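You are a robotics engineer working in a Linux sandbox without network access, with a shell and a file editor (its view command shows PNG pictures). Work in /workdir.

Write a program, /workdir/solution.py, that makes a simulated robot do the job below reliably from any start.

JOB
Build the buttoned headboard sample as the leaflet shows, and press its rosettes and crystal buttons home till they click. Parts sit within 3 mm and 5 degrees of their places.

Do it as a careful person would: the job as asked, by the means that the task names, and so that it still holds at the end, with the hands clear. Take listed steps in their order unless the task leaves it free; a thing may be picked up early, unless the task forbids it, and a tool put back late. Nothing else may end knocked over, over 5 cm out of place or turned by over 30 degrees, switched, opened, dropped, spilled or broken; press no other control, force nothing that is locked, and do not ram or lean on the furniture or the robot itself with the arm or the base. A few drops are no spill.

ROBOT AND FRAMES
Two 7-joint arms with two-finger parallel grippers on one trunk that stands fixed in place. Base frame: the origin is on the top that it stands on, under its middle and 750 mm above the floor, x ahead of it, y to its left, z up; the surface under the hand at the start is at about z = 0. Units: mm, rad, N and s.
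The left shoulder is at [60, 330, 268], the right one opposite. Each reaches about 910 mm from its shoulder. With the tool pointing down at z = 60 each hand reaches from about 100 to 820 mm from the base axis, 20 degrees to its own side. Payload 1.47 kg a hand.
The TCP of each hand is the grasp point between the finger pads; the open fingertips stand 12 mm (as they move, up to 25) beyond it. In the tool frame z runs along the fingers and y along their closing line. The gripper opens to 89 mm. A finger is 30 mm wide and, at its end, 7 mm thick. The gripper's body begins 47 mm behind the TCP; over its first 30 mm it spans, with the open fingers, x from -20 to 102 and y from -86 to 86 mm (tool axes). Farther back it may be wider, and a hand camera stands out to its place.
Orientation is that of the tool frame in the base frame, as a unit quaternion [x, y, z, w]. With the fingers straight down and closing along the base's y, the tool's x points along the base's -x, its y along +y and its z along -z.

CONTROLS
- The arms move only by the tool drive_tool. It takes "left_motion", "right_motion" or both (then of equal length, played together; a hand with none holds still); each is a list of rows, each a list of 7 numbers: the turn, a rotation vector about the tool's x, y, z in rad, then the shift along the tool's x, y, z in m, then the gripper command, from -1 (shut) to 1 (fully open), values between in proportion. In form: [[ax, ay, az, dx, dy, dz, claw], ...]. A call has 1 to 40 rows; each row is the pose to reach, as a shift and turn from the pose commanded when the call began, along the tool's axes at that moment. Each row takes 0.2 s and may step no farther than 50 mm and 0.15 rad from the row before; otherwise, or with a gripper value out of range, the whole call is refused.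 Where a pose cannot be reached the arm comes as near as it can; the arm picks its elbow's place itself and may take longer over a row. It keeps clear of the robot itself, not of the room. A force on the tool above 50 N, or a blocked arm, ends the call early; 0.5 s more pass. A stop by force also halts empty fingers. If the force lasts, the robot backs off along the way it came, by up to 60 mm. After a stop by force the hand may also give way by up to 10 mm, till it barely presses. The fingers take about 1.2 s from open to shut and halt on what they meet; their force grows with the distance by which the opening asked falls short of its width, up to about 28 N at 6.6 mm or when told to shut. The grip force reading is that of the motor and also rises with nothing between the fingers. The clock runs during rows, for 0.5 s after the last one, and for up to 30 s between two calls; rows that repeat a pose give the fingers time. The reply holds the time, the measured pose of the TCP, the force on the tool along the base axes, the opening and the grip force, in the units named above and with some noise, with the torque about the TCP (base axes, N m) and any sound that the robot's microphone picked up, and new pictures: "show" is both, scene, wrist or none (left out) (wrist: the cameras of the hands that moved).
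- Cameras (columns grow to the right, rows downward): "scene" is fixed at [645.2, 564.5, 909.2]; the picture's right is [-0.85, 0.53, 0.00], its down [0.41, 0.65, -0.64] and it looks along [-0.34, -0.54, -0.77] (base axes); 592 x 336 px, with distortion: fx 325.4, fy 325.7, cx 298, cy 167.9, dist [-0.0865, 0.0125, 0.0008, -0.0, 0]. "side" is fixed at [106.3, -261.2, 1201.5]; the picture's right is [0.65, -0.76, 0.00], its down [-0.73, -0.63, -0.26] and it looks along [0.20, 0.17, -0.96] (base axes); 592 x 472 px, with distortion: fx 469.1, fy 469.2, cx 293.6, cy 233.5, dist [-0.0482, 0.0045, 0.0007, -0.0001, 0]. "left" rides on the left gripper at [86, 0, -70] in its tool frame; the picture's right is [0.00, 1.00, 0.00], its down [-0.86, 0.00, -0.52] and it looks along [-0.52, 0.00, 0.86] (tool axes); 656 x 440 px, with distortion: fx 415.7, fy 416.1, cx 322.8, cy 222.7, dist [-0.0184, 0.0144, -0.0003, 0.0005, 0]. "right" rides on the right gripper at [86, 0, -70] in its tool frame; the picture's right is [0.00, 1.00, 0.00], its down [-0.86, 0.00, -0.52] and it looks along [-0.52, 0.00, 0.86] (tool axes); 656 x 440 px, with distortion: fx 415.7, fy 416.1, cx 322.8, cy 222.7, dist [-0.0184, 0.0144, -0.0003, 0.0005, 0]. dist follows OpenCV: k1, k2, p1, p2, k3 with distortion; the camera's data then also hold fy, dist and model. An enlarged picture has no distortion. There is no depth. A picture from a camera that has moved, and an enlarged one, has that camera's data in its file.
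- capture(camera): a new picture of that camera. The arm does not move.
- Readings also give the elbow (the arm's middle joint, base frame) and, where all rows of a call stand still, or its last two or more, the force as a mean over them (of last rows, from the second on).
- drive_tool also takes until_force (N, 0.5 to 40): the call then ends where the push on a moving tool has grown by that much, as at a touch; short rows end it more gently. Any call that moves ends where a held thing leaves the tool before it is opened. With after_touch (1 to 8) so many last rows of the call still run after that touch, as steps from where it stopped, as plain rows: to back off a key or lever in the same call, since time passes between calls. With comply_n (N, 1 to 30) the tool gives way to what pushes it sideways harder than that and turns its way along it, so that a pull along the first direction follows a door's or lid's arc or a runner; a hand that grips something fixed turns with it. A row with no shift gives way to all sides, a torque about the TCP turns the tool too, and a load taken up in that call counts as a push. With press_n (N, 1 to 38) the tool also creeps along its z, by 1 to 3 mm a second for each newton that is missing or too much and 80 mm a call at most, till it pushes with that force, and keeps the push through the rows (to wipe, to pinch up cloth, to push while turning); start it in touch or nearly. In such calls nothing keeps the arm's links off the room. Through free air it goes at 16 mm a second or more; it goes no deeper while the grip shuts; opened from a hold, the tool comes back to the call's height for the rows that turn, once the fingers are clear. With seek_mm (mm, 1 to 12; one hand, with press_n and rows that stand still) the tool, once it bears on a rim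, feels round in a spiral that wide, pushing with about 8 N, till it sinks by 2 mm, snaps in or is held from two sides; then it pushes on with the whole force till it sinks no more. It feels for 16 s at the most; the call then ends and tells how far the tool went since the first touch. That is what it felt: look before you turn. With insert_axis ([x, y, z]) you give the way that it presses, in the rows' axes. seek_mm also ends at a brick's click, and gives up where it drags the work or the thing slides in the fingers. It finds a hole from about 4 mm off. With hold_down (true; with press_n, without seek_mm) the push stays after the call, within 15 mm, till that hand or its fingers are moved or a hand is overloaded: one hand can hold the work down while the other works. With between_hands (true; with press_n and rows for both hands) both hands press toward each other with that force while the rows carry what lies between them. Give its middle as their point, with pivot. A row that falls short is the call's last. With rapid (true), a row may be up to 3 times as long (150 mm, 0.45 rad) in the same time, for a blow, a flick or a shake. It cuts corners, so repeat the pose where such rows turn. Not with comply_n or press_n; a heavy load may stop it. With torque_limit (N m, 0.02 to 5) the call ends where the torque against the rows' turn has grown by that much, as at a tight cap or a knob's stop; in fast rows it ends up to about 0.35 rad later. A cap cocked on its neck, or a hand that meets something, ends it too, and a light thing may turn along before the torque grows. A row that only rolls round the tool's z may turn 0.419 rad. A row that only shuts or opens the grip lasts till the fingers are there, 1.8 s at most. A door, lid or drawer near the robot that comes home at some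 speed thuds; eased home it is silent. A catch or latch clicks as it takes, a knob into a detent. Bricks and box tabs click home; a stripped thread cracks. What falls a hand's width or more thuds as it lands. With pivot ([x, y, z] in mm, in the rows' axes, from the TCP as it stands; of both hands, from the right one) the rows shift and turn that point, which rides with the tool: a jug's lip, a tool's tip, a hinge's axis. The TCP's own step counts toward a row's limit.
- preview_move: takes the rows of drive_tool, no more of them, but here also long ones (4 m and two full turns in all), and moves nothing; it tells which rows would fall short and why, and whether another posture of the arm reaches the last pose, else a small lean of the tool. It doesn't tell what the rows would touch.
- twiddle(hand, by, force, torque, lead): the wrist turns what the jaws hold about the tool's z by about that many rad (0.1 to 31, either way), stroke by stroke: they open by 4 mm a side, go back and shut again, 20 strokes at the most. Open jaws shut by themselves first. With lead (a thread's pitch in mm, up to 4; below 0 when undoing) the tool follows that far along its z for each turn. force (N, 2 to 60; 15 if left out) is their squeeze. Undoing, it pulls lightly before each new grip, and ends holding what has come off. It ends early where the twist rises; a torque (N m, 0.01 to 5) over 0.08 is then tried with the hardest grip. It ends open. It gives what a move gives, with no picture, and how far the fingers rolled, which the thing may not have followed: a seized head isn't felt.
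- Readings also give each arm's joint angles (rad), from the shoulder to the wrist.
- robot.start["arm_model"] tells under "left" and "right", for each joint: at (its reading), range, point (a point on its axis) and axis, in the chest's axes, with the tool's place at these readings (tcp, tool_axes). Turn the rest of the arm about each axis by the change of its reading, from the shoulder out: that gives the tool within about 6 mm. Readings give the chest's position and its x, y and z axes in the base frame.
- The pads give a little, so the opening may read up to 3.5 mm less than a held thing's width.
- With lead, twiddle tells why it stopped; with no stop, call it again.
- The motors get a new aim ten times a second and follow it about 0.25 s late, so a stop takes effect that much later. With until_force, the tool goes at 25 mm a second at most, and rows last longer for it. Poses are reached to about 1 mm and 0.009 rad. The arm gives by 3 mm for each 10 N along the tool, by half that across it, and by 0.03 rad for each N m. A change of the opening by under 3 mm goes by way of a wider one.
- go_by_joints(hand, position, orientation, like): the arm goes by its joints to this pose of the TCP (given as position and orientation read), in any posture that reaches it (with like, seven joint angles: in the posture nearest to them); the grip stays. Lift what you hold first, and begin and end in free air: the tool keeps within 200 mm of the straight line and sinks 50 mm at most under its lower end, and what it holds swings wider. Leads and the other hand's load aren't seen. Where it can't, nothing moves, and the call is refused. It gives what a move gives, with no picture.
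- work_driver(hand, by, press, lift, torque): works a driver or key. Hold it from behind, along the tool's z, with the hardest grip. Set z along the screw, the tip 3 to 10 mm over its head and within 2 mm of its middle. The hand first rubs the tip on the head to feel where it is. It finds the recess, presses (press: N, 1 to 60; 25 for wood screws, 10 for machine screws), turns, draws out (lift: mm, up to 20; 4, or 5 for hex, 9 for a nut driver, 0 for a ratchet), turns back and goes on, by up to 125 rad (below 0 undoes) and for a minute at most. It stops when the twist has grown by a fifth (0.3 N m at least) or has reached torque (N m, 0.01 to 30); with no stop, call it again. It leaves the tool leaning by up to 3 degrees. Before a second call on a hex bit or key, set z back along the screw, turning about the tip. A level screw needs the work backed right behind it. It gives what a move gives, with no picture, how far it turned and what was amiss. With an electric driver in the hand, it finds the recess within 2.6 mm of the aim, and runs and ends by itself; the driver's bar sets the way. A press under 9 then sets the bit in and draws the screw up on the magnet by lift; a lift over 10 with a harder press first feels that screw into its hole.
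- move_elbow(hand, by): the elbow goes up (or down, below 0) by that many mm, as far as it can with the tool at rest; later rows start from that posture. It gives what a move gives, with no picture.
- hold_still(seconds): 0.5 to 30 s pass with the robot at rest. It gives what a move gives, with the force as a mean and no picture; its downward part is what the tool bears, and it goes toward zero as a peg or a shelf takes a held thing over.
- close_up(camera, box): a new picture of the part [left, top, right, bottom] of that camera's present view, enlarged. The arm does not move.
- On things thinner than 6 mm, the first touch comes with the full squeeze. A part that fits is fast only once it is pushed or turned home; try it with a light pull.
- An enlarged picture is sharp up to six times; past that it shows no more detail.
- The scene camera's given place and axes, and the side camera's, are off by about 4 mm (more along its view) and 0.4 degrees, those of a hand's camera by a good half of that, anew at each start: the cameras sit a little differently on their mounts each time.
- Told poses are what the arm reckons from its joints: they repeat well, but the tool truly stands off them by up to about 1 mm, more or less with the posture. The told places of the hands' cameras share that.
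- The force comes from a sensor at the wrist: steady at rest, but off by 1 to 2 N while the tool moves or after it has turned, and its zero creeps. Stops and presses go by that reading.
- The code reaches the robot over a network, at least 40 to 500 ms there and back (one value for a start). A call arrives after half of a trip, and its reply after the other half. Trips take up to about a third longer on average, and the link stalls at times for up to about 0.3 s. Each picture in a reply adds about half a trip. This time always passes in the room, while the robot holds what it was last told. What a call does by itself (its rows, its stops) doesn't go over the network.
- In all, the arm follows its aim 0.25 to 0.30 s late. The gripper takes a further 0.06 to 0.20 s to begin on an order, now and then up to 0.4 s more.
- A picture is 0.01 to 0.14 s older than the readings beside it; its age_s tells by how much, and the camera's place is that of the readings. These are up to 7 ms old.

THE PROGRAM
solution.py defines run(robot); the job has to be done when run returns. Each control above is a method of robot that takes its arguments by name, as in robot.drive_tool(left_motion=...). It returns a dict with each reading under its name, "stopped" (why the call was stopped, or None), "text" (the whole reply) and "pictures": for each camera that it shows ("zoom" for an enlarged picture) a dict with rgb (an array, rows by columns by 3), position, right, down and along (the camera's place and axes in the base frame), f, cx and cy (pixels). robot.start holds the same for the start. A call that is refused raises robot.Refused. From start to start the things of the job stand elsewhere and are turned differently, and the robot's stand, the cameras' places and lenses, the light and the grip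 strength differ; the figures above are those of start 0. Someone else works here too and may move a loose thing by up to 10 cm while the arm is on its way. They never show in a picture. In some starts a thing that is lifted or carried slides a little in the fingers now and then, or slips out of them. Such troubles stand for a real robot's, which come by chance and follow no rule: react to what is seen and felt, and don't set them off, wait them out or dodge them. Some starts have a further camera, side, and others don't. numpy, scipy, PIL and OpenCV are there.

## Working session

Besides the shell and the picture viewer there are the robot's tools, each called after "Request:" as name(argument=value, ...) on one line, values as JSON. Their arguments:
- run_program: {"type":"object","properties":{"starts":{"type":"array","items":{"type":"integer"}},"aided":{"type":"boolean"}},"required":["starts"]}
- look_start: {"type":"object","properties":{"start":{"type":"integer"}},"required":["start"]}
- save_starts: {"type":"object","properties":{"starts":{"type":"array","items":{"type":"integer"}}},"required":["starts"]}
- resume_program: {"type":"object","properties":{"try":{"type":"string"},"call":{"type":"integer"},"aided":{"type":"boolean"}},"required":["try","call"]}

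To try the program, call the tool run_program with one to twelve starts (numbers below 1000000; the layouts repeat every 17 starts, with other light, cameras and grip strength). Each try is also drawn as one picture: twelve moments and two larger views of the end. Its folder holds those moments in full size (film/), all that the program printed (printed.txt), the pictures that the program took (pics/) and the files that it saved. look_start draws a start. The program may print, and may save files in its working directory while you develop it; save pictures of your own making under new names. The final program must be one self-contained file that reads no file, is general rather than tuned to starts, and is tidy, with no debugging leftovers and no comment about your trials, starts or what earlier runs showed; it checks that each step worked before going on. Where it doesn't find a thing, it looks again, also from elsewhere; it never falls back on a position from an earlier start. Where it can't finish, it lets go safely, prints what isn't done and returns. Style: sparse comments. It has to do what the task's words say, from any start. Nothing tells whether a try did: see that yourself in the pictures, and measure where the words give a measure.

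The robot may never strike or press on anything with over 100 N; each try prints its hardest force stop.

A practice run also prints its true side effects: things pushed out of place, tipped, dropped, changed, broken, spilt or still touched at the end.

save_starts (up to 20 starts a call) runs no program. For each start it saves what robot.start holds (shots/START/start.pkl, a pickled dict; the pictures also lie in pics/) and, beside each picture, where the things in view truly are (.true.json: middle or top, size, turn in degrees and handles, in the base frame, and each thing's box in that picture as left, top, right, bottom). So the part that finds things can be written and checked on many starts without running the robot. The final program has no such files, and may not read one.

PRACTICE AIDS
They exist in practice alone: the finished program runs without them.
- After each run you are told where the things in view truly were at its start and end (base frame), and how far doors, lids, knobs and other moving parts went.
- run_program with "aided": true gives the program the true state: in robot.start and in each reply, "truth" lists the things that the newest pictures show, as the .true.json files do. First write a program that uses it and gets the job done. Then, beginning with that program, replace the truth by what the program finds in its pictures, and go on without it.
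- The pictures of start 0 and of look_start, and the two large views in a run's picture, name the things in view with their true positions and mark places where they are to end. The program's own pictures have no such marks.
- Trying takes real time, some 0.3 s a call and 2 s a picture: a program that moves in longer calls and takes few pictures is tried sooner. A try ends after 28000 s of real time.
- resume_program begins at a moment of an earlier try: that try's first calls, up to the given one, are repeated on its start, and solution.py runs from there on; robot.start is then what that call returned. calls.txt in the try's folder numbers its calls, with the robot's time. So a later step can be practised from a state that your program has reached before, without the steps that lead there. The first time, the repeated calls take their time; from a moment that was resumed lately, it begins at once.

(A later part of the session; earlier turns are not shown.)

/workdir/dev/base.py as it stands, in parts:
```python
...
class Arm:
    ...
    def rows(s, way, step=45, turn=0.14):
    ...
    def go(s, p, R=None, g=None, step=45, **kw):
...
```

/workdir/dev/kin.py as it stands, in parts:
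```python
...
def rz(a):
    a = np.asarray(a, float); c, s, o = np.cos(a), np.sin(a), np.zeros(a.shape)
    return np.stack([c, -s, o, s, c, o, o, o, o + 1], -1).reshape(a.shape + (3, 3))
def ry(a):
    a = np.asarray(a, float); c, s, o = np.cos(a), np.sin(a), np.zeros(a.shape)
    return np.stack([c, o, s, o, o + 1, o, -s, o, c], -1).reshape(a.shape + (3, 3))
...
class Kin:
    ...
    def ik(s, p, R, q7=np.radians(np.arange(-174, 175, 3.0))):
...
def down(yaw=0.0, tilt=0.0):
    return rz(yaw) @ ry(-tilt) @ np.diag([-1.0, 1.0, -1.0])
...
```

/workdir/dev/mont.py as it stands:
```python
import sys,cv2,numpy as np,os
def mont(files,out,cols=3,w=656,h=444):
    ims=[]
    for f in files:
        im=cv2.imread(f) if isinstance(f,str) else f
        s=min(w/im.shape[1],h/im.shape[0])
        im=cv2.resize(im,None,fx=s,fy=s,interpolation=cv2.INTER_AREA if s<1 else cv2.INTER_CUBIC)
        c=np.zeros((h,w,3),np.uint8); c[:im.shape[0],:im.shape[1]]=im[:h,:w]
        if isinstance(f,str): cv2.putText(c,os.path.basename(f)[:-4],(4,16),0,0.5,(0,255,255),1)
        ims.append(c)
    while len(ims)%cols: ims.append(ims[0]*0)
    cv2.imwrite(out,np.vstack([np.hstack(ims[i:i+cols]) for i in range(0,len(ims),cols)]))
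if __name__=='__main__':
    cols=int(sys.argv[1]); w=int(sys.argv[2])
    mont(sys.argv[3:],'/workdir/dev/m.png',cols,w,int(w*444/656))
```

```bash
cd /workdir/runs/004_start0/pics; python3 /workdir/dev/mont.py 3 656 012_zoom.png 015_zoom.png 020_zoom.png 023_zoom.png 026_zoom.png 006_left.png 030_scene.png 041_scene.png 042_left.png
```

```text
(no output)
```

View /workdir/dev/m.png

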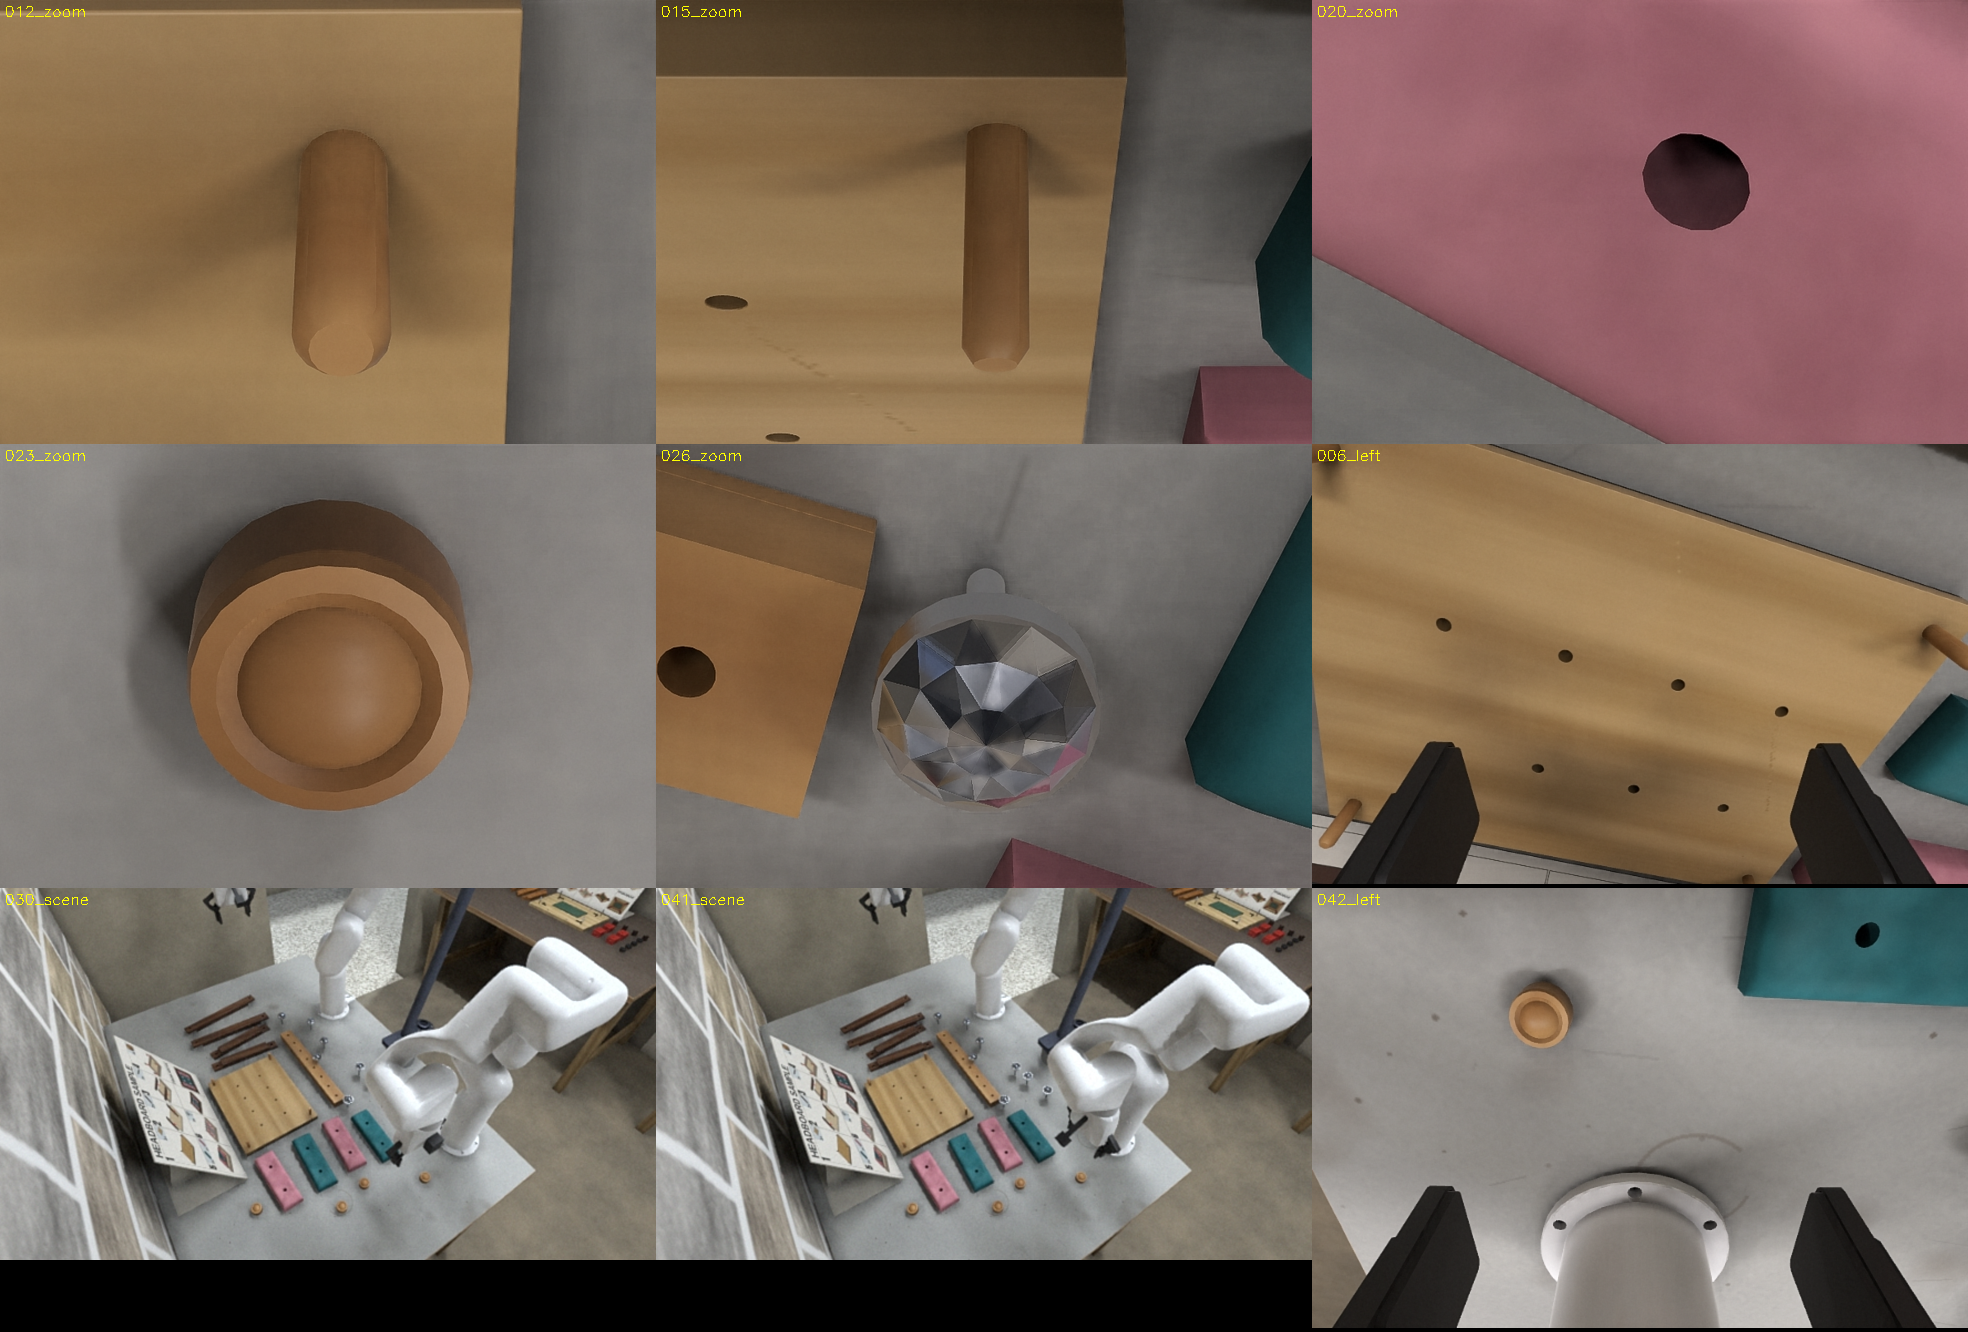

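```bash
cd /workdir; cat > dev/cam.py <<'E'
import numpy as np, cv2, json
np.set_printoptions(precision=2,suppress=True,linewidth=170)
class View:
    def __init__(s, pic):
        s.rgb=pic['rgb']; s.p=np.array(pic['position'],float)
        u,_,vt=np.linalg.svd(np.stack([pic['right'],pic['down'],pic['along']],1)); s.R=u@vt
        s.f=np.array([pic['f'],pic.get('fy',pic['f'])]); s.c=np.array([pic['cx'],pic['cy']])
        s.dist=np.array(pic.get('dist',np.zeros(5)),float)
    def warp(s,n):
        k1,k2,p1,p2,k3=s.dist; x,y=n[...,0],n[...,1]; r=np.minimum(x*x+y*y,2.0)
        g=1+r*(k1+r*(k2+r*k3))
        return np.stack([x*g+2*p1*x*y+p2*(r+2*x*x),y*g+p1*(r+2*y*y)+2*p2*x*y],-1)
    def pix(s,X):
        d=(np.asarray(X,float)-s.p)@s.R
        return s.warp(d[...,:2]/np.maximum(d[...,2:],1))*s.f+s.c
    def ray(s,uv):
        m=(np.asarray(uv,float)-s.c)/s.f; n=m.copy()
        for _ in range(6): n=n+m-s.warp(n)
        return np.concatenate([n,np.ones(n.shape[:-1]+(1,))],-1)@s.R.T
    def on(s,uv,z):
        d=s.ray(uv); return s.p+d*((z-s.p[2])/d[...,2:])
def load(path):
    d=json.load(open(path+'.json')); d['rgb']=cv2.imread(path+'.png')[...,::-1].copy(); return d
def blobs(v,rmin=2,rmax=70):
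    g=cv2.cvtColor(v.rgb,cv2.COLOR_RGB2GRAY).astype(np.float32)
    k=int(rmax)|1
    bg=cv2.morphologyEx(g,cv2.MORPH_CLOSE,cv2.getStructuringElement(cv2.MORPH_ELLIPSE,(k,k)))
    m=(g<0.62*bg).astype(np.uint8); out=[]
    for c in cv2.findContours(m,cv2.RETR_EXTERNAL,cv2.CHAIN_APPROX_NONE)[0]:
        if len(c)<10: continue
        e=cv2.fitEllipse(c); a=cv2.contourArea(c)
        if abs(a/(np.pi*e[1][0]*e[1][1]/4+1e-6)-1)<0.1 and e[1][0]>0.4*e[1][1]: out.append((np.array(e[0]),max(e[1])+1))
    return out
E
cat > dev/geo.py <<'E'
import sys; sys.path.insert(0,'/workdir/dev')
from cam import *
from scipy.optimize import least_squares
from scipy.spatial.transform import Rotation as Rot
P='/workdir/runs/004_start0/pics/'; P2='/workdir/runs/002_start0/pics/'
V=[View(load(p)) for p in (P+'003_left',P+'006_left',P+'008_left',P+'011_left',P2+'008_left',P2+'005_left',P2+'000_left')]
obs=[]
for i,v in enumerate(V):
    for uv,d in blobs(v,rmax=31):
        X=v.on(uv,12); l=Rot.from_euler('z',-0.017).apply(X-[479,-83,0])
        if abs(l[0])<60 and abs(l[1])<100:
            obs.append((i,int(l[0]>0),int(round((l[1]+84)/56)),uv)); print(i,l,round(d*((X-v.p)@v.R[:,2])/416,1))
def res(x):
    r=[]
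    for i,a,b,uv in obs:
        v=V[i]; p0,R0=v.p,v.R
        v.p=p0+R0@x[:3]; v.R=R0@Rot.from_rotvec(x[3:6]).as_matrix()
        X=Rot.from_euler('z',x[8]).apply([(a-.5)*x[10],(b-1.5)*x[11],x[9]])+[x[6],x[7],0]
        r+=list(v.pix(X)-uv); v.p,v.R=p0,R0
    return np.array(r+list(x[:3]/3*.3)+list(x[3:6]/.004*.3))
s=least_squares(res,[0,0,0,0,0,0,479,-83,0,12,82,56],x_scale='jac'); np.set_printoptions(precision=4); print(s.x,s.fun.std())
np.save('/workdir/dev/he0.npy',s.x)
E
python3 dev/geo.py
```

```text
0 [ 41.55 -29.48  12.  ] 7.6
0 [ 41.08 -87.24  12.  ] 7.0
0 [42.65 85.86 12.  ] 6.7
0 [42.   28.17 12.  ] 6.8
0 [-36.66 -86.55  12.  ] 7.2
0 [-35.49  28.95  12.  ] 7.0
0 [-36.22 -28.57  12.  ] 6.9
0 [-35.19  86.73  12.  ] 7.5
1 [46.12 88.62 12.  ] 7.2
1 [45.58 29.63 12.  ] 7.2
1 [ 45.01 -29.11  12.  ] 7.3
1 [-33.08  89.38  12.  ] 7.4
1 [-33.76  30.46  12.  ] 7.2
1 [-34.26 -28.39  12.  ] 7.2
1 [-34.87 -87.29  12.  ] 7.7
2 [39.04 94.04 12.  ] 6.9
2 [-40.71  94.9   12.  ] 7.3
2 [38.51 34.85 12.  ] 7.0
2 [-41.29  35.75  12.  ] 7.6
2 [ 37.99 -24.22  12.  ] 7.4
2 [-41.77 -23.44  12.  ] 7.7
2 [ 37.41 -83.39  12.  ] 7.4
2 [-42.39 -82.62  12.  ] 8.4
3 [48.27 81.73 12.  ] 7.3
3 [47.6  22.82 12.  ] 7.1
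3 [-31.11  82.44  12.  ] 7.5
3 [-32.32 -35.51  12.  ] 7.8
4 [ 40.99 -87.54  12.  ] 7.2
4 [41.9  27.92 12.  ] 6.5
4 [ 41.41 -29.78  12.  ] 6.6
4 [42.48 85.56 12.  ] 7.4
4 [-36.94 -86.85  12.  ] 7.7
4 [-35.7   28.55  12.  ] 7.2
4 [-36.36 -29.05  12.  ] 7.1
4 [-35.21  86.43  12.  ] 7.3
5 [ 37.82 -86.03  12.  ] 7.5
5 [39.  28.8 12. ] 7.5
5 [ 38.46 -28.75  12.  ] 7.6
5 [39.57 86.26 12.  ] 7.5
6 [ 40.13 -32.66  12.  ] 7.4
6 [ 39.48 -89.96  12.  ] 7.9
6 [41.07 82.27 12.  ] 7.0
6 [-37.57 -89.13  12.  ] 7.8
6 [-35.8   82.91  12.  ] 6.9
6 [-36.56  25.45  12.  ] 6.9
6 [-37.13 -31.8   12.  ] 8.0
[  0.0148  -0.4769   1.7693  -0.0016   0.0009  -0.0031 479.0942 -82.8331   0.0108  18.0169  75.9164  56.375 ] 0.1297503665839337
```

```bash
cd /workdir; cat > dev/geo2.py <<'E'
import sys; sys.path.insert(0,'/workdir/dev')
from cam import *
from scipy.spatial.transform import Rotation as Rot
x=np.load('/workdir/dev/he0.npy')
def L(p):
    v=View(load(p)); v.p=v.p+v.R@x[:3]; v.R=v.R@Rot.from_rotvec(x[3:6]).as_matrix(); return v
P='/workdir/runs/004_start0/pics/'; P2='/workdir/runs/002_start0/pics/'
loc=lambda X:Rot.from_euler('z',-x[8]).apply(X-[x[6],x[7],0])
v=L(P+'012_zoom'); print('dowel top',loc(v.on([[308,350],[374,350],[341,325],[341,375]],47)),'base',loc(v.on([[299,165],[387,165],[343,129]],18)),'edge',loc(v.on([[300,10],[521,10],[506,440]],18)))
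print('shaft',loc(v.on([[292,335],[391,335]],44)))
v=L(P+'015_zoom'); print('dowel',loc(v.on([[318,365],[361,365]],47)),loc(v.on([[306,347],[373,347]],44)),loc(v.on([[311,131],[371,131]],18)))
v=L(P+'020_zoom'); a=v.on([[331,180],[438,184],[383,133],[388,231]],25); print('padhole',a,np.linalg.norm(a[0]-a[1]),np.linalg.norm(a[2]-a[3]))
v=L(P+'023_zoom'); a=v.on([[190,245],[470,245],[330,122],[330,366]],18); print('ros',a,np.linalg.norm(a[0]-a[1]),np.linalg.norm(a[2]-a[3]), v.on([330,56],0))
a=v.on([[216,245],[443,245]],18); print(np.linalg.norm(a[0]-a[1]))
v=L(P+'026_zoom')
for z in (38,40,42,44):
    a=v.on([[216,268],[445,268],[330,170],[330,366],[330,148]],z); print('btn',z,a.ravel(),np.linalg.norm(a[0]-a[1]),np.linalg.norm(a[2]-a[3]))
a=v.on([[310,142],[349,142],[330,124]],0);print('stem',a)
for p in (P2+'008_left',P2+'005_left',P2+'009_left',P2+'011_left',P2+'012_left',P2+'000_left',P+'003_left',P+'019_left',P+'022_left'):
    v=L(p); print(p)
    for uv,d in blobs(v,rmax=41):
        X=v.on(uv,25)
        if X[1]>80: print(' pad',X,round(d*((X-v.p)@v.R[:,2])/416,1))
        elif X[0]<330: X=v.on(uv,30);print(' holder',X,round(d*((X-v.p)@v.R[:,2])/416,1))
v=View(load(P2+'013_right'))
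for uv,z in (([467,42],9),([403,339],9),([217,372],18)): print(v.on(uv,z))
print(v.on([[456,42],[478,42]],9), v.on([[211,372],[224,372]],18))
E
python3 dev/geo2.py
```

```text
dowel top [[ -98.7   126.58   47.  ]
 [ -98.68  131.87   47.  ]
 [-101.12  129.25   47.  ]
 [ -96.22  129.2    47.  ]] base [[ -98.93  125.14   18.  ]
 [ -98.9   133.27   18.  ]
 [-102.72  129.24   18.  ]] edge [[-114.78  125.54   18.  ]
 [-114.68  145.05   18.  ]
 [ -66.83  145.32   18.  ]]
shaft [[-98.06 125.2   44.  ]
 [-98.03 133.28  44.  ]]
dowel [[-99.62 126.8   47.  ]
 [-99.66 131.84  47.  ]] [[-96.82 125.24  44.  ]
 [-96.88 133.29  44.  ]] [[-101.07  125.43   18.  ]
 [-101.1   133.15   18.  ]]
padhole [[342.8  131.03  25.  ]
 [338.63 139.32  25.  ]
 [336.5  133.27  25.  ]
 [344.98 137.29  25.  ]] 9.2765692108004 9.383994991700407
ros [[380.45 298.13  18.  ]
 [353.98 297.96  18.  ]
 [367.29 285.3   18.  ]
 [367.13 311.61  18.  ]] 26.466710924157226 26.30794970008403 [367.3  286.44   0.  ]
21.45699645784892
btn 38 [272.1   60.38  38.   262.81  89.69  38.   253.58  70.56  38.   282.71  79.81  38.   250.62  69.62  38.  ] 30.746634833131473 30.56786422664245
btn 40 [270.92  60.22  40.   261.76  89.14  40.   252.65  70.26  40.   281.39  79.39  40.   249.73  69.34  40.  ] 30.337065292519085 30.16067605217219
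btn 42 [269.74  60.06  42.   260.7   88.59  42.   251.71  69.96  42.   280.07  78.97  42.   248.84  69.05  42.  ] 29.927495751906722 29.753487877701875
btn 44 [268.57  59.9   44.   259.65  88.03  44.   250.78  69.67  44.   278.75  78.55  44.   247.94  68.76  44.  ] 29.517926211294338 29.346299703231562
stem [[267.55  71.71   0.  ]
 [265.68  77.61   0.  ]
 [263.63  73.8    0.  ]]
/workdir/runs/002_start0/pics/008_left
 pad [440.42 133.75  25.  ] 9.7
 pad [343.57 130.62  25.  ] 10.2
 holder [281.35  32.32  30.  ] 9.3
 holder [281.35 -11.08  30.  ] 8.7
 holder [281.38 -54.61  30.  ] 9.0
 holder [281.41 -97.99  30.  ] 9.1
 holder [ 281.48 -141.29   30.  ] 9.0
 holder [ 281.45 -184.65   30.  ] 8.9
 holder [ 281.48 -228.1    30.  ] 9.0
 holder [ 281.53 -271.51   30.  ] 9.1
/workdir/runs/002_start0/pics/005_left
 pad [759.76 115.57  25.  ] 32.7
 pad [667.91  80.04  25.  ] 93.8
 pad [550.65 130.05  25.  ] 10.6
 pad [548.64 204.79  25.  ] 11.7
/workdir/runs/002_start0/pics/009_left
 pad [340.16 129.91  25.  ] 9.8
 holder [278.95  32.2   30.  ] 8.4
 holder [278.91 -11.14  30.  ] 8.2
 holder [278.97 -54.57  30.  ] 8.3
 holder [279.04 -97.71  30.  ] 8.2
 holder [ 279.13 -141.23   30.  ] 8.3
 holder [ 279.05 -184.45   30.  ] 8.3
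 holder [ 278.99 -227.71   30.  ] 8.6
 holder [ 279.07 -271.01   30.  ] 8.5
/workdir/runs/002_start0/pics/011_left
 holder [277.48 -97.64  30.  ] 8.1
 holder [277.31  30.85  30.  ] 8.9
 holder [277.4  -11.91  30.  ] 8.4
 holder [277.46 -54.79  30.  ] 8.1
 holder [ 277.46 -140.35   30.  ] 8.3
 holder [ 277.47 -183.32   30.  ] 8.6
/workdir/runs/002_start0/pics/012_left
 pad [542.53 212.4   25.  ] 9.3
 pad [442.78 217.01  25.  ] 9.4
 pad [437.72 143.93  25.  ] 10.2
 pad [349.55 213.82  25.  ] 10.7
/workdir/runs/002_start0/pics/000_left
 pad [549.27 132.68  25.  ] 9.7
 pad [547.2  207.33  25.  ] 10.1
 pad [445.2  212.05  25.  ] 9.8
 pad [439.99 137.33  25.  ] 9.3
 pad [350.03 208.86  25.  ] 10.6
 pad [343.13 134.27  25.  ] 10.1
/workdir/runs/004_start0/pics/003_left
 pad [440.48 134.11  25.  ] 9.9
 pad [343.64 130.88  25.  ] 10.4
 holder [281.43  32.63  30.  ] 9.1
 holder [281.49 -10.8   30.  ] 9.1
 holder [281.54 -54.12  30.  ] 8.9
 holder [281.59 -97.73  30.  ] 8.7
 holder [ 281.65 -184.35   30.  ] 8.7
 holder [ 281.69 -227.85   30.  ] 9.0
 holder [ 281.7  -271.19   30.  ] 9.0
 holder [ 281.6  -141.04   30.  ] 9.0
/workdir/runs/004_start0/pics/019_left
 pad [440.29 210.84  25.  ] 9.3
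 pad [435.1  138.43  25.  ] 8.5
 pad [347.42 207.59  25.  ] 9.3
 pad [340.58 134.93  25.  ] 9.4
 pad [260.54 232.33  25.  ] 10.5
/workdir/runs/004_start0/pics/022_left
 pad [264.9  235.86  25.  ] 11.1
[ 341.57 -281.95    9.  ]
[ 538.36 -292.41    9.  ]
[ 562.88 -427.03   18.  ]
[[ 341.58 -287.15    9.  ]
 [ 341.55 -276.75    9.  ]] [[ 562.9  -431.42   18.  ]
 [ 562.85 -421.91   18.  ]]
```

```bash
cd /workdir; cat dev/kin.py | sed '/^if __name__/,$d' > dev/head.py; cat dev/base.py | sed '/^def down/,/^    return/d' >> dev/head.py; cat >> dev/head.py <<'E'
np.set_printoptions(precision=2,suppress=True,linewidth=150)
n=np.nan
def joints(A,p,Rm,like,quiet=False):
    Q=Kin(A.n).ik(np.array(p,float),Rm)
    if not len(Q): print('no ik',p); return None
    like=np.array(like,float); m=~np.isnan(like)
    q=Q[np.abs(Q[:,m]-like[m]).sum(1).argmin()]
    try:
        o=A.r.go_by_joints(hand=A.n,position=[float(v) for v in p],orientation=[float(v) for v in Rot.from_matrix(Rm).as_quat()],like=[float(v) for v in q])
    except A.r.Refused as e:
        print('REFUSED',np.array(p),q,e); return None
    A.p=np.array(p,float);A.R=Rm
    if not quiet: print('joints',np.array(p),q,'->',np.array(o[A.n+'_joint angles']),o['clock'],o['stopped'])
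    return o
E
cp dev/head.py solution.py; cat >> solution.py <<'E'
def run(robot):
    L=Arm(robot,'left'); R=Arm(robot,'right'); kl=Kin('left')
    joints(R,[300,-560,350],down(-1.6),[n,n,0,n,0,n,n])
    joints(L,[300,500,200],down(2.2),[n,n,0,n,0,n,n])
    az=1.3; u=np.array([np.cos(az),np.sin(az),0]); S=kl.S*[1,1,0]
    def prev(way):
        t=robot.preview_move(left_motion=L.rows(way,step=5.01,turn=0.05)[:40])['text']; print('   ',t[:420])
    for yaw,tilt in ((np.pi,0),(np.pi/2,0),(np.pi,-0.2),(np.pi,-0.4),(0.3,0.2),(0.3,0.4),(0.3,0.6)):
      for z in (130,40):
        Rm=rz(az)@ry(abs(tilt))@down(yaw)
        print('yaw',yaw,'tilt',tilt,'z',z)
        o=joints(L,S+u*180+[0,0,z+(30 if tilt else 0)],Rm,[n,n,0,n,2.6 if abs(tilt)<0.5 else 0,n,n])
        if o: prev([(L.p-u*100,Rm,1.0)])
    joints(L,S+u*300+[0,0,130],down(az+1.57),[n,n,0,n,0,n,n])
    prev([(L.p-u*200,L.R,1.0)])
    print(robot.preview_move(left_motion=[[0,0,0,*(L.R.T@(-u*0.17+[0,0,-0.1])),1]])['text'])
    for i in range(4):
        o=L.go(L.p-u*35,step=10); print(np.array(o['left_joint angles']), o['text'].split('\n')[-3][:200])
    print(o['text'])
E
```

```text
(no output)
```

Request:
run_program(starts=[0], aided=true)

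```text
start 0: the program ran to its end; ended at 64 s after 37 calls; force stops 0; side effects: none; picture: runs/005_start0/film.png
truly, at the start (base frame, mm): plywood backboard middle [479.0, -83.0, 24.0], turned -89.0 degrees; short stile middle [442.0, -285.0, 9.0], turned -3.0 degrees; long rail middle [436.0, -424.0, 9.0], turned -1.0 degrees; short stile middle [427.0, -358.0, 9.0], turned 9.0 degrees; long rail middle [434.0, -528.0, 9.0], turned -171.0 degrees; pink velvet pad middle [347.0, 173.0, 13.0], turned -5.0 degrees; teal velvet pad middle [258.0, 198.0, 13.0], turned -2.0 degrees; teal velvet pad middle [444.0, 176.0, 13.0], turned -4.0 degrees; pink velvet pad middle [552.0, 171.0, 13.0], turned 2.0 degrees; corner rosette middle [367.0, 300.0, 9.0], turned -26.0 degrees; corner rosette middle [633.0, 211.0, 9.0], turned -122.0 degrees; corner rosette middle [450.0, 320.0, 9.0], turned 154.0 degrees; corner rosette middle [222.0, 374.0, 9.0], turned -35.0 degrees; crystal stud button middle [265.0, 74.0, 25.0], turned 54.0 degrees; crystal stud button middle [161.0, -13.0, 25.0], turned 102.0 degrees; crystal stud button middle [184.0, -280.0, 25.0], turned -139.0 degrees
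truly, at the end (base frame, mm): plywood backboard middle [479.0, -83.0, 24.0], turned -89.0 degrees; short stile middle [442.0, -285.0, 9.0], turned -3.0 degrees; long rail middle [436.0, -424.0, 9.0], turned -1.0 degrees; short stile middle [427.0, -358.0, 9.0], turned 9.0 degrees; long rail middle [434.0, -528.0, 9.0], turned -171.0 degrees; pink velvet pad middle [347.0, 173.0, 13.0], turned -5.0 degrees; teal velvet pad middle [258.0, 198.0, 13.0], turned -2.0 degrees; teal velvet pad middle [444.0, 176.0, 13.0], turned -4.0 degrees; pink velvet pad middle [552.0, 171.0, 13.0], turned 2.0 degrees; corner rosette middle [367.0, 300.0, 9.0], turned -26.0 degrees; corner rosette middle [633.0, 211.0, 9.0], turned -122.0 degrees; corner rosette middle [450.0, 320.0, 9.0], turned 154.0 degrees; corner rosette middle [222.0, 374.0, 9.0], turned -35.0 degrees; crystal stud button middle [265.0, 74.0, 25.0], turned 54.0 degrees; crystal stud button middle [161.0, -13.0, 25.0], turned 102.0 degrees; crystal stud button middle [184.0, -280.0, 25.0], turned -139.0 degrees
0.0 rad; no clear posture reaches the last pose from here; it does with the tool turned by [-0.192, 0.157, -0.07] rad about the base axes)
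yaw 0.3 tilt 0.6 z 40
joints [108.15 503.44  70.  ] [-1.19 -0.15 -0.11  2.73 -0.02  1.16 -2.83] -> [-1.18 -0.14 -0.12  2.73 -0.02  1.16 -2.83] 56.2 None
    left hand would fall short: row 16, 17, 18, 19, 20 (row 16: the arm would meet the robot's body; short by 8.0 mm and 0.0 rad; no clear posture reaches the last pose from here)
joints [140.25 619.07 130.  ] [-1.3  -0.44 -0.    2.77 -0.    0.82 -1.57] -> [-1.3  -0.44  0.    2.77  0.    0.82 -1.57] 58.4 None
    left hand would fall short: row 30, 31, 32, 33, 34, 35, 36, 37, 38, 39, 40 (row 30: the arm would meet the robot's body; short by 6.0 mm and 0.0 rad; no clear posture reaches the last pose from here)
left hand would fall short: row 1 (row 1: joint 4 at its end (1 is at the shoulder); short by 46.0 mm and 0.0 rad; no clear posture reaches the last pose from here; it does with the tool turned by [-0.454, -0.262, 0.0] rad about the base axes)
left [131. 585. 130.] -> [131.1, 585.2, 129.6] None 60.0
[-1.29 -0.6  -0.    2.88 -0.    0.87 -1.57] left joints allow a turn about the tool's z of: [2.443, -5.585]
left [122. 552. 130.] -> [121.7, 551.2, 129.1] None 61.4
[-1.29 -0.78 -0.01  2.98 -0.01  0.95 -1.56] left joints allow a turn about the tool's z of: [2.443, -5.585]
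left [112. 518. 130.] -> [111.7, 517.8, 129.3] None 62.8
[-1.29 -1.01 -0.02  3.07 -0.02  1.08 -1.56] left joints allow a turn about the tool's z of: [2.443, -4.014]
left [103. 484. 130.] -> [102.2, 484.2, 129.1] None 64.2
[-1.3  -1.28 -0.01  3.15 -0.01  1.28 -1.57] left joints allow a turn about the tool's z of: [1.047, -2.094]
clock: 64.2
left_position: [102.2, 484.2, 129.1]
left_orientation: [0.991, -0.135, 0.001, 0.0]
left_ft_force: [-0.4, 0.9, -0.6]
left_ft_torque: [-0.07, -0.11, 0.08]
left_opening: 88.8
left_finger_force: 0.0
left_joint angles: [-1.299, -1.285, -0.007, 3.149, -0.007, 1.278, -1.571]
left_elbow: [-12.0, 74.1, 401.1]
right_position: [300.0, -560.1, 349.5]
right_orientation: [0.716, 0.698, 0.001, 0.001]
right_ft_force: [-0.2, 0.0, 0.1]
right_ft_torque: [0.02, -0.06, 0.02]
right_opening: 88.8
right_finger_force: 0.0
right_joint angles: [-0.702, -0.492, -0.047, 2.155, -0.021, 1.477, -2.286]
right_elbow: [-11.9, -272.1, 551.0]
left joints allow a turn about the tool's z of: [1.047, -2.094]
chest position: [-0.1, 0.1, 268.1]
chest axes: [[1.0, 0.0, 0.0], [0.0, 1.0, 0.0], [0.0, 0.0, 1.0]]
```

```bash
cd /workdir; cat runs/005_start0/printed.txt | cut -c1-420 | head -60
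```

```text
joints [ 300 -560  350] [-0.76 -0.49 -0.    2.15 -0.    1.48 -2.3 ] -> [-0.7  -0.49 -0.04  2.15 -0.02  1.48 -2.29] 3.0 None
joints [300 500 200] [-0.64 -0.59  0.02  2.66  0.01  1.08 -1.57] -> [-0.65 -0.59  0.03  2.66  0.02  1.08 -1.58] 5.4 None
yaw 3.141592653589793 tilt 0 z 130
joints [108.15 503.44 130.  ] [-0.99 -0.33 -0.24  2.67  3.03 -0.8  -2.98] -> [-0.88 -0.34 -0.32  2.67  2.99 -0.8  -2.92] 10.2 None
    left hand would fall short: row 11, 12, 13, 14, 15, 16, 17, 18, 19, 20 (row 11: the arm would meet the robot's body; short by 5.0 mm and 0.0 rad; no clear posture reaches the last pose from here; it does with the tool turned by [-0.454, -0.262, 0.0] rad about the base axes)
yaw 3.141592653589793 tilt 0 z 40
joints [108.15 503.44  40.  ] [-0.43 -0.07 -0.82  2.75  3.02 -0.45 -2.98] -> [-0.38 -0.07 -0.87  2.74  3.02 -0.45 -2.98] 11.7 None
    left hand would fall short: row 12, 13, 14, 15, 16, 17, 18, 19, 20 (row 12: the arm would meet the robot's body; short by 4.0 mm and 0.0 rad; no clear posture reaches the last pose from here)
yaw 1.5707963267948966 tilt 0 z 130
joints [108.15 503.44 130.  ] [-0.99 -0.33 -0.24  2.67  3.03 -0.8   1.73] -> [-1.   -0.33 -0.23  2.67  3.04 -0.79  1.72] 17.8 None
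    left hand would fall short: row 7, 8, 9, 10, 11, 12, 13, 14, 15, 16, 17, 18, 19, 20 (row 7: the arm would meet the robot's body; short by 5.0 mm and 0.0 rad; no clear posture reaches the last pose from here)
yaw 1.5707963267948966 tilt 0 z 40
joints [108.15 503.44  40.  ] [-0.43 -0.07 -0.82  2.75  3.02 -0.45  1.73] -> [-0.47 -0.06 -0.79  2.74  3.05 -0.45  1.69] 19.3 None
    left hand would fall short: row 6, 7, 8, 9, 10, 11, 12, 13, 14, 15, 16, 17, 18, 19, 20 (row 6: the arm would meet the robot's body; short by 5.0 mm and 0.0 rad; no clear posture reaches the last pose from here)
yaw 3.141592653589793 tilt -0.2 z 130
joints [108.15 503.44 160.  ] [-0.68 -0.21 -0.55  2.5   3.04 -1.02 -2.98] -> [-0.61 -0.21 -0.61  2.5   3.02 -1.02 -2.96] 25.4 None
    left hand would fall short: row 14, 15, 16, 17, 18, 19, 20 (row 14: the arm would meet the robot's body; short by 4.0 mm and 0.0 rad; no clear posture reaches the last pose from here; it does with the tool turned by [-0.454, -0.244, 0.07] rad about the base axes)
yaw 3.141592653589793 tilt -0.2 z 40
joints [108.15 503.44  70.  ] [-2.3   0.1   1.05  2.58  3.02 -0.72 -2.98] -> [-2.21  0.1   0.95  2.57  3.04 -0.72 -3.  ] 28.1 None
    left hand would fall short: row 10, 11, 12, 13, 14, 15, 16, 17, 18, 19, 20 (row 10: the arm would meet the robot's body; short by 7.0 mm and 0.0 rad; no clear posture reaches the last pose from here)
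yaw 3.141592653589793 tilt -0.4 z 130
joints [108.15 503.44 160.  ] [ 0.49 -0.8  -1.38  2.45  2.58 -1.34 -2.25] -> [ 0.5  -0.83 -1.37  2.45  2.57 -1.35 -2.22] 32.0 None
    left hand would fall short: row 19, 20 (row 19: the arm would meet the robot's body; short by 6.0 mm and 0.0 rad; no clear posture reaches the last pose from here; it does with the tool turned by [-0.227, -0.122, 0.07] rad about the base axes)
yaw 3.141592653589793 tilt -0.4 z 40
joints [108.15 503.44  70.  ] [-1.7   0.27  0.45  2.43  3.02 -0.87 -2.98] -> [-1.7   0.28  0.45  2.43  3.01 -0.87 -2.97] 35.4 None
    left hand would fall short: row 19, 20 (row 19: the arm would meet the robot's body; short by 5.0 mm and 0.0 rad; no clear posture reaches the last pose from here)
yaw 0.3 tilt 0.2 z 130
joints [108.15 503.44 160.  ] [-0.63 -0.21 -0.59  2.5   3.03 -1.02  0.47] -> [-0.61 -0.22 -0.61  2.5   3.02 -1.02  0.48] 40.1 None
    left hand would fall short: row 5, 6, 7, 8, 9, 10, 11, 12, 13, 14, 15, 16, 17, 18, 19, 20 (row 5: the arm would meet the robot's body; short by 6.0 mm and 0.0 rad; no clear posture reaches the last pose from here)
yaw 0.3 tilt 0.2 z 40
joints [108.15 503.44  70.  ] [-2.17  0.09  0.91  2.58  3.05 -0.71  0.42] -> [-2.1   0.08  0.84  2.58  3.05 -0.71  0.41] 42.6 None
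    left hand would fall short: row 7, 8, 9, 10, 11, 12, 13, 14, 15, 16, 17, 18, 19, 20 (row 7: the arm would meet the robot's body; short by 7.0 mm and 0.0 rad; no clear posture reaches the last pose from here)
yaw 0.3 tilt 0.4 z 130
joints [108.15 503.44 160.  ] [ 0.48 -0.76 -1.39  2.44  2.61 -1.32  1.15] -> [ 0.48 -0.73 -1.41  2.44  2.62 -1.31  1.12] 46.4 None
    left hand would fall short: row 10, 11, 12, 13, 14, 15, 16, 17, 18, 19, 20 (row 10: the arm would meet the robot's body; short by 6.0 mm and 0.0 rad; no clear posture reaches the last pose from here; it does with the tool turned by [-0.524, 0.0, 0.052] rad about the base axes)
yaw 0.3 tilt 0.4 z 40
joints [108.15 503.44  70.  ] [-1.61  0.26  0.35  2.43  3.05 -0.87  0.42] -> [-1.58  0.27  0.32  2.43  3.05 -0.87  0.41] 49.6 None
    left hand would fall short: row 11, 12, 13, 14, 15, 16, 17, 18, 19, 20 (row 11: the arm would meet the robot's body; short by 3.0 mm and 0.0 rad; no clear posture reaches the last pose from here)
yaw 0.3 tilt 0.6 z 130
joints [108.15 503.44 160.  ] [-1.25 -0.38 -0.05  2.62 -0.01  1.5  -2.83] -> [-1.21 -0.38 -0.09  2.62 -0.02  1.5  -2.81] 54.9 None
    left hand would fall short: row 16, 17, 18, 19, 20 (row 16: the arm would meet the robot's body; short by 4.0 mm and 0.0 rad; no clear posture reaches the last pose from here; it does with the tool turned by [-0.192, 0.157, -0.07] rad about the base axes)
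yaw 0.3 tilt 0.6 z 40
joints [108.15 503.44  70.  ] [-1.19 -0.15 -0.11  2.73 -0.02  1.16 -2.83] -> [-1.18 -0.14 -0.12  2.73 -0.02  1.16 -2.83] 56.2 None
    left hand would fall short: row 16, 17, 18, 19, 20 (row 16: the arm would meet the robot's body; short by 8.0 mm and 0.0 rad; no clear posture reaches the last pose from here)
joints [140.25 619.07 130.  ] [-1.3  -0.44 -0.    2.77 -0.    0.82 -1.57] -> [-1.3  -0.44  0.    2.77  0.    0.82 -1.57] 58.4 None
    left hand would fall short: row 30, 31, 32, 33, 34, 35, 36, 37, 38, 39, 40 (row 30: the arm would meet the robot's body; short by 6.0 mm and 0.0 rad; no clear posture reaches the last pose from here)
left hand would fall short: row 1 (row 1: joint 4 at its end (1 is at the shoulder); short by 46.0 mm and 0.0 rad; no clear posture reaches the last pose from here; it does with the tool turned by [-0.454, -0.262, 0.0] rad about the base axes)
left [131. 585. 130.] -> [131.1, 585.2, 129.6] None 60.0
[-1.29 -0.6  -0.    2.88 -0.    0.87 -1.57] left joints allow a turn about the tool's z of: [2.443, -5.585]
left [122. 552. 130.] -> [121.7, 551.2, 129.1] None 61.4
[-1.29 -0.78 -0.01  2.98 -0.01  0.95 -1.56] left joints allow a turn about the tool's z of: [2.443, -5.585]
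left [112. 518. 130.] -> [111.7, 517.8, 129.3] None 62.8
[-1.29 -1.01 -0.02  3.07 -0.02  1.08 -1.56] left joints allow a turn about the tool's z of: [2.443, -4.014]
left [103. 484. 130.] -> [102.2, 484.2, 129.1] None 64.2
[-1.3  -1.28 -0.01  3.15 -0.01  1.28 -1.57] left joints allow a turn about the tool's z of: [1.047, -2.094]
clock: 64.2
left_position: [102.2, 484.2, 129.1]
left_orientation: [0.991, -0.135, 0.001, 0.0]
left_ft_force: [-0.4, 0.9, -0.6]
left_ft_torque: [-0.07, -0.11, 0.08]
```

```bash
cd /workdir; cat > dev/geo3.py <<'E'
import sys; sys.path.insert(0,'/workdir/dev')
from cam import *
P2='/workdir/runs/002_start0/pics/'
def tri(obs):
    A=np.zeros((3,3));b=np.zeros(3)
    for v,uv in obs:
        d=v.ray(uv); d/=np.linalg.norm(d); M=np.eye(3)-np.outer(d,d); A+=M;b+=M@v.p
    return np.linalg.solve(A,b)
a,b,c,side,sc,l0,r0=[View(load(P2+k)) for k in ('002_left','005_left','007_left','000_side','000_scene','000_left','000_right')]
print('bottom R',tri([(a,[97,55]),(b,[128,152]),(r0,[303,275])]))
print('bottom L',tri([(a,[545,63]),(b,[516,155]),(l0,[345,278])]))
print('top L',tri([(side,[349,35]),(sc,[103,134])]), 'top R', tri([(side,[501,128]),(sc,[103,134])]),tri([(side,[349,35]),(sc,[128,254])]))
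print('mid',tri([(a,[321,203]),(b,[321,275]),(c,[320,214])]),'grid top',tri([(a,[321,359]),(c,[320,411])]))
print('wall',a.on([[20,214],[620,228]],0), l0.on([[400,392],[620,392]],0), r0.on([[100,388]],0))
print('table',sc.on([[482,256],[395,333],[100,125]],0), side.on([[225,305],[160,350],[195,296],[170,345]],0),side.on([[205,296],[190,293]],90))
import pickle
for s,uv in ((1,[388,295-0]),):
    pass
E
python3 dev/geo3.py
```

```text
bottom R [ 619.53 -298.54   -1.49]
bottom L [620.76 125.67   4.85]
top L [677.4   34.13 478.02] top R [ 773.52 -285.42  281.85] [784.51 124.29 256.29]
mid [680.82 -84.96 129.62] grid top [749.29 -84.49 239.48]
wall [[ 849.51 -501.     -0.  ]
 [ 877.19  339.26    0.  ]] [[844.77 216.22   0.  ]
 [845.18 554.98   0.  ]] [[ 842.85 -621.76    0.  ]]
table [[ -48.78  515.82    0.  ]
 [ 324.96  530.72    0.  ]
 [ 828.83 -728.82    0.  ]] [[ 98.99 -36.76   0.  ]
 [-90.11  10.61   0.  ]
 [ 65.52  37.43   0.  ]
 [-64.84   0.14   0.  ]] [[84.14 -3.01 90.  ]
 [65.96 29.07 90.  ]]
```

```bash
cd /workdir; cp dev/head.py solution.py; cat >> solution.py <<'E'
def run(robot):
    L=Arm(robot,'left'); R=Arm(robot,'right')
    def look(A,az,r,psi,z=300,tilt=0.0,shoot=True):
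        k=1 if A.n=='left' else -1
        az=np.radians(az)*k; S=Kin(A.n).S
        p=[S[0]+r*np.cos(az),S[1]+r*np.sin(az),z]
        o=joints(A,p,down(az+k*np.radians(psi),tilt),[-k*az,n,0,n,0,n,n],quiet=True)
        if o and shoot: robot.capture(camera=A.n)
    look(R,60,330,100,shoot=False)
    for az,r,psi,t in ((95,380,180,0),(10,380,180,0),(-65,400,180,0),(-55,400,25,-0.25),(-10,400,20,-0.25),(35,400,20,-0.25),(75,380,20,-0.25)):
        look(L,az,r,psi,tilt=t)
    for az,r,psi,t in ((40,400,20,-0.25),(-10,400,20,-0.25),(-55,400,25,-0.25),(-65,400,180,0),(15,380,180,0)):
        look(R,az,r,psi,tilt=t)
E
```

```text
(no output)
```

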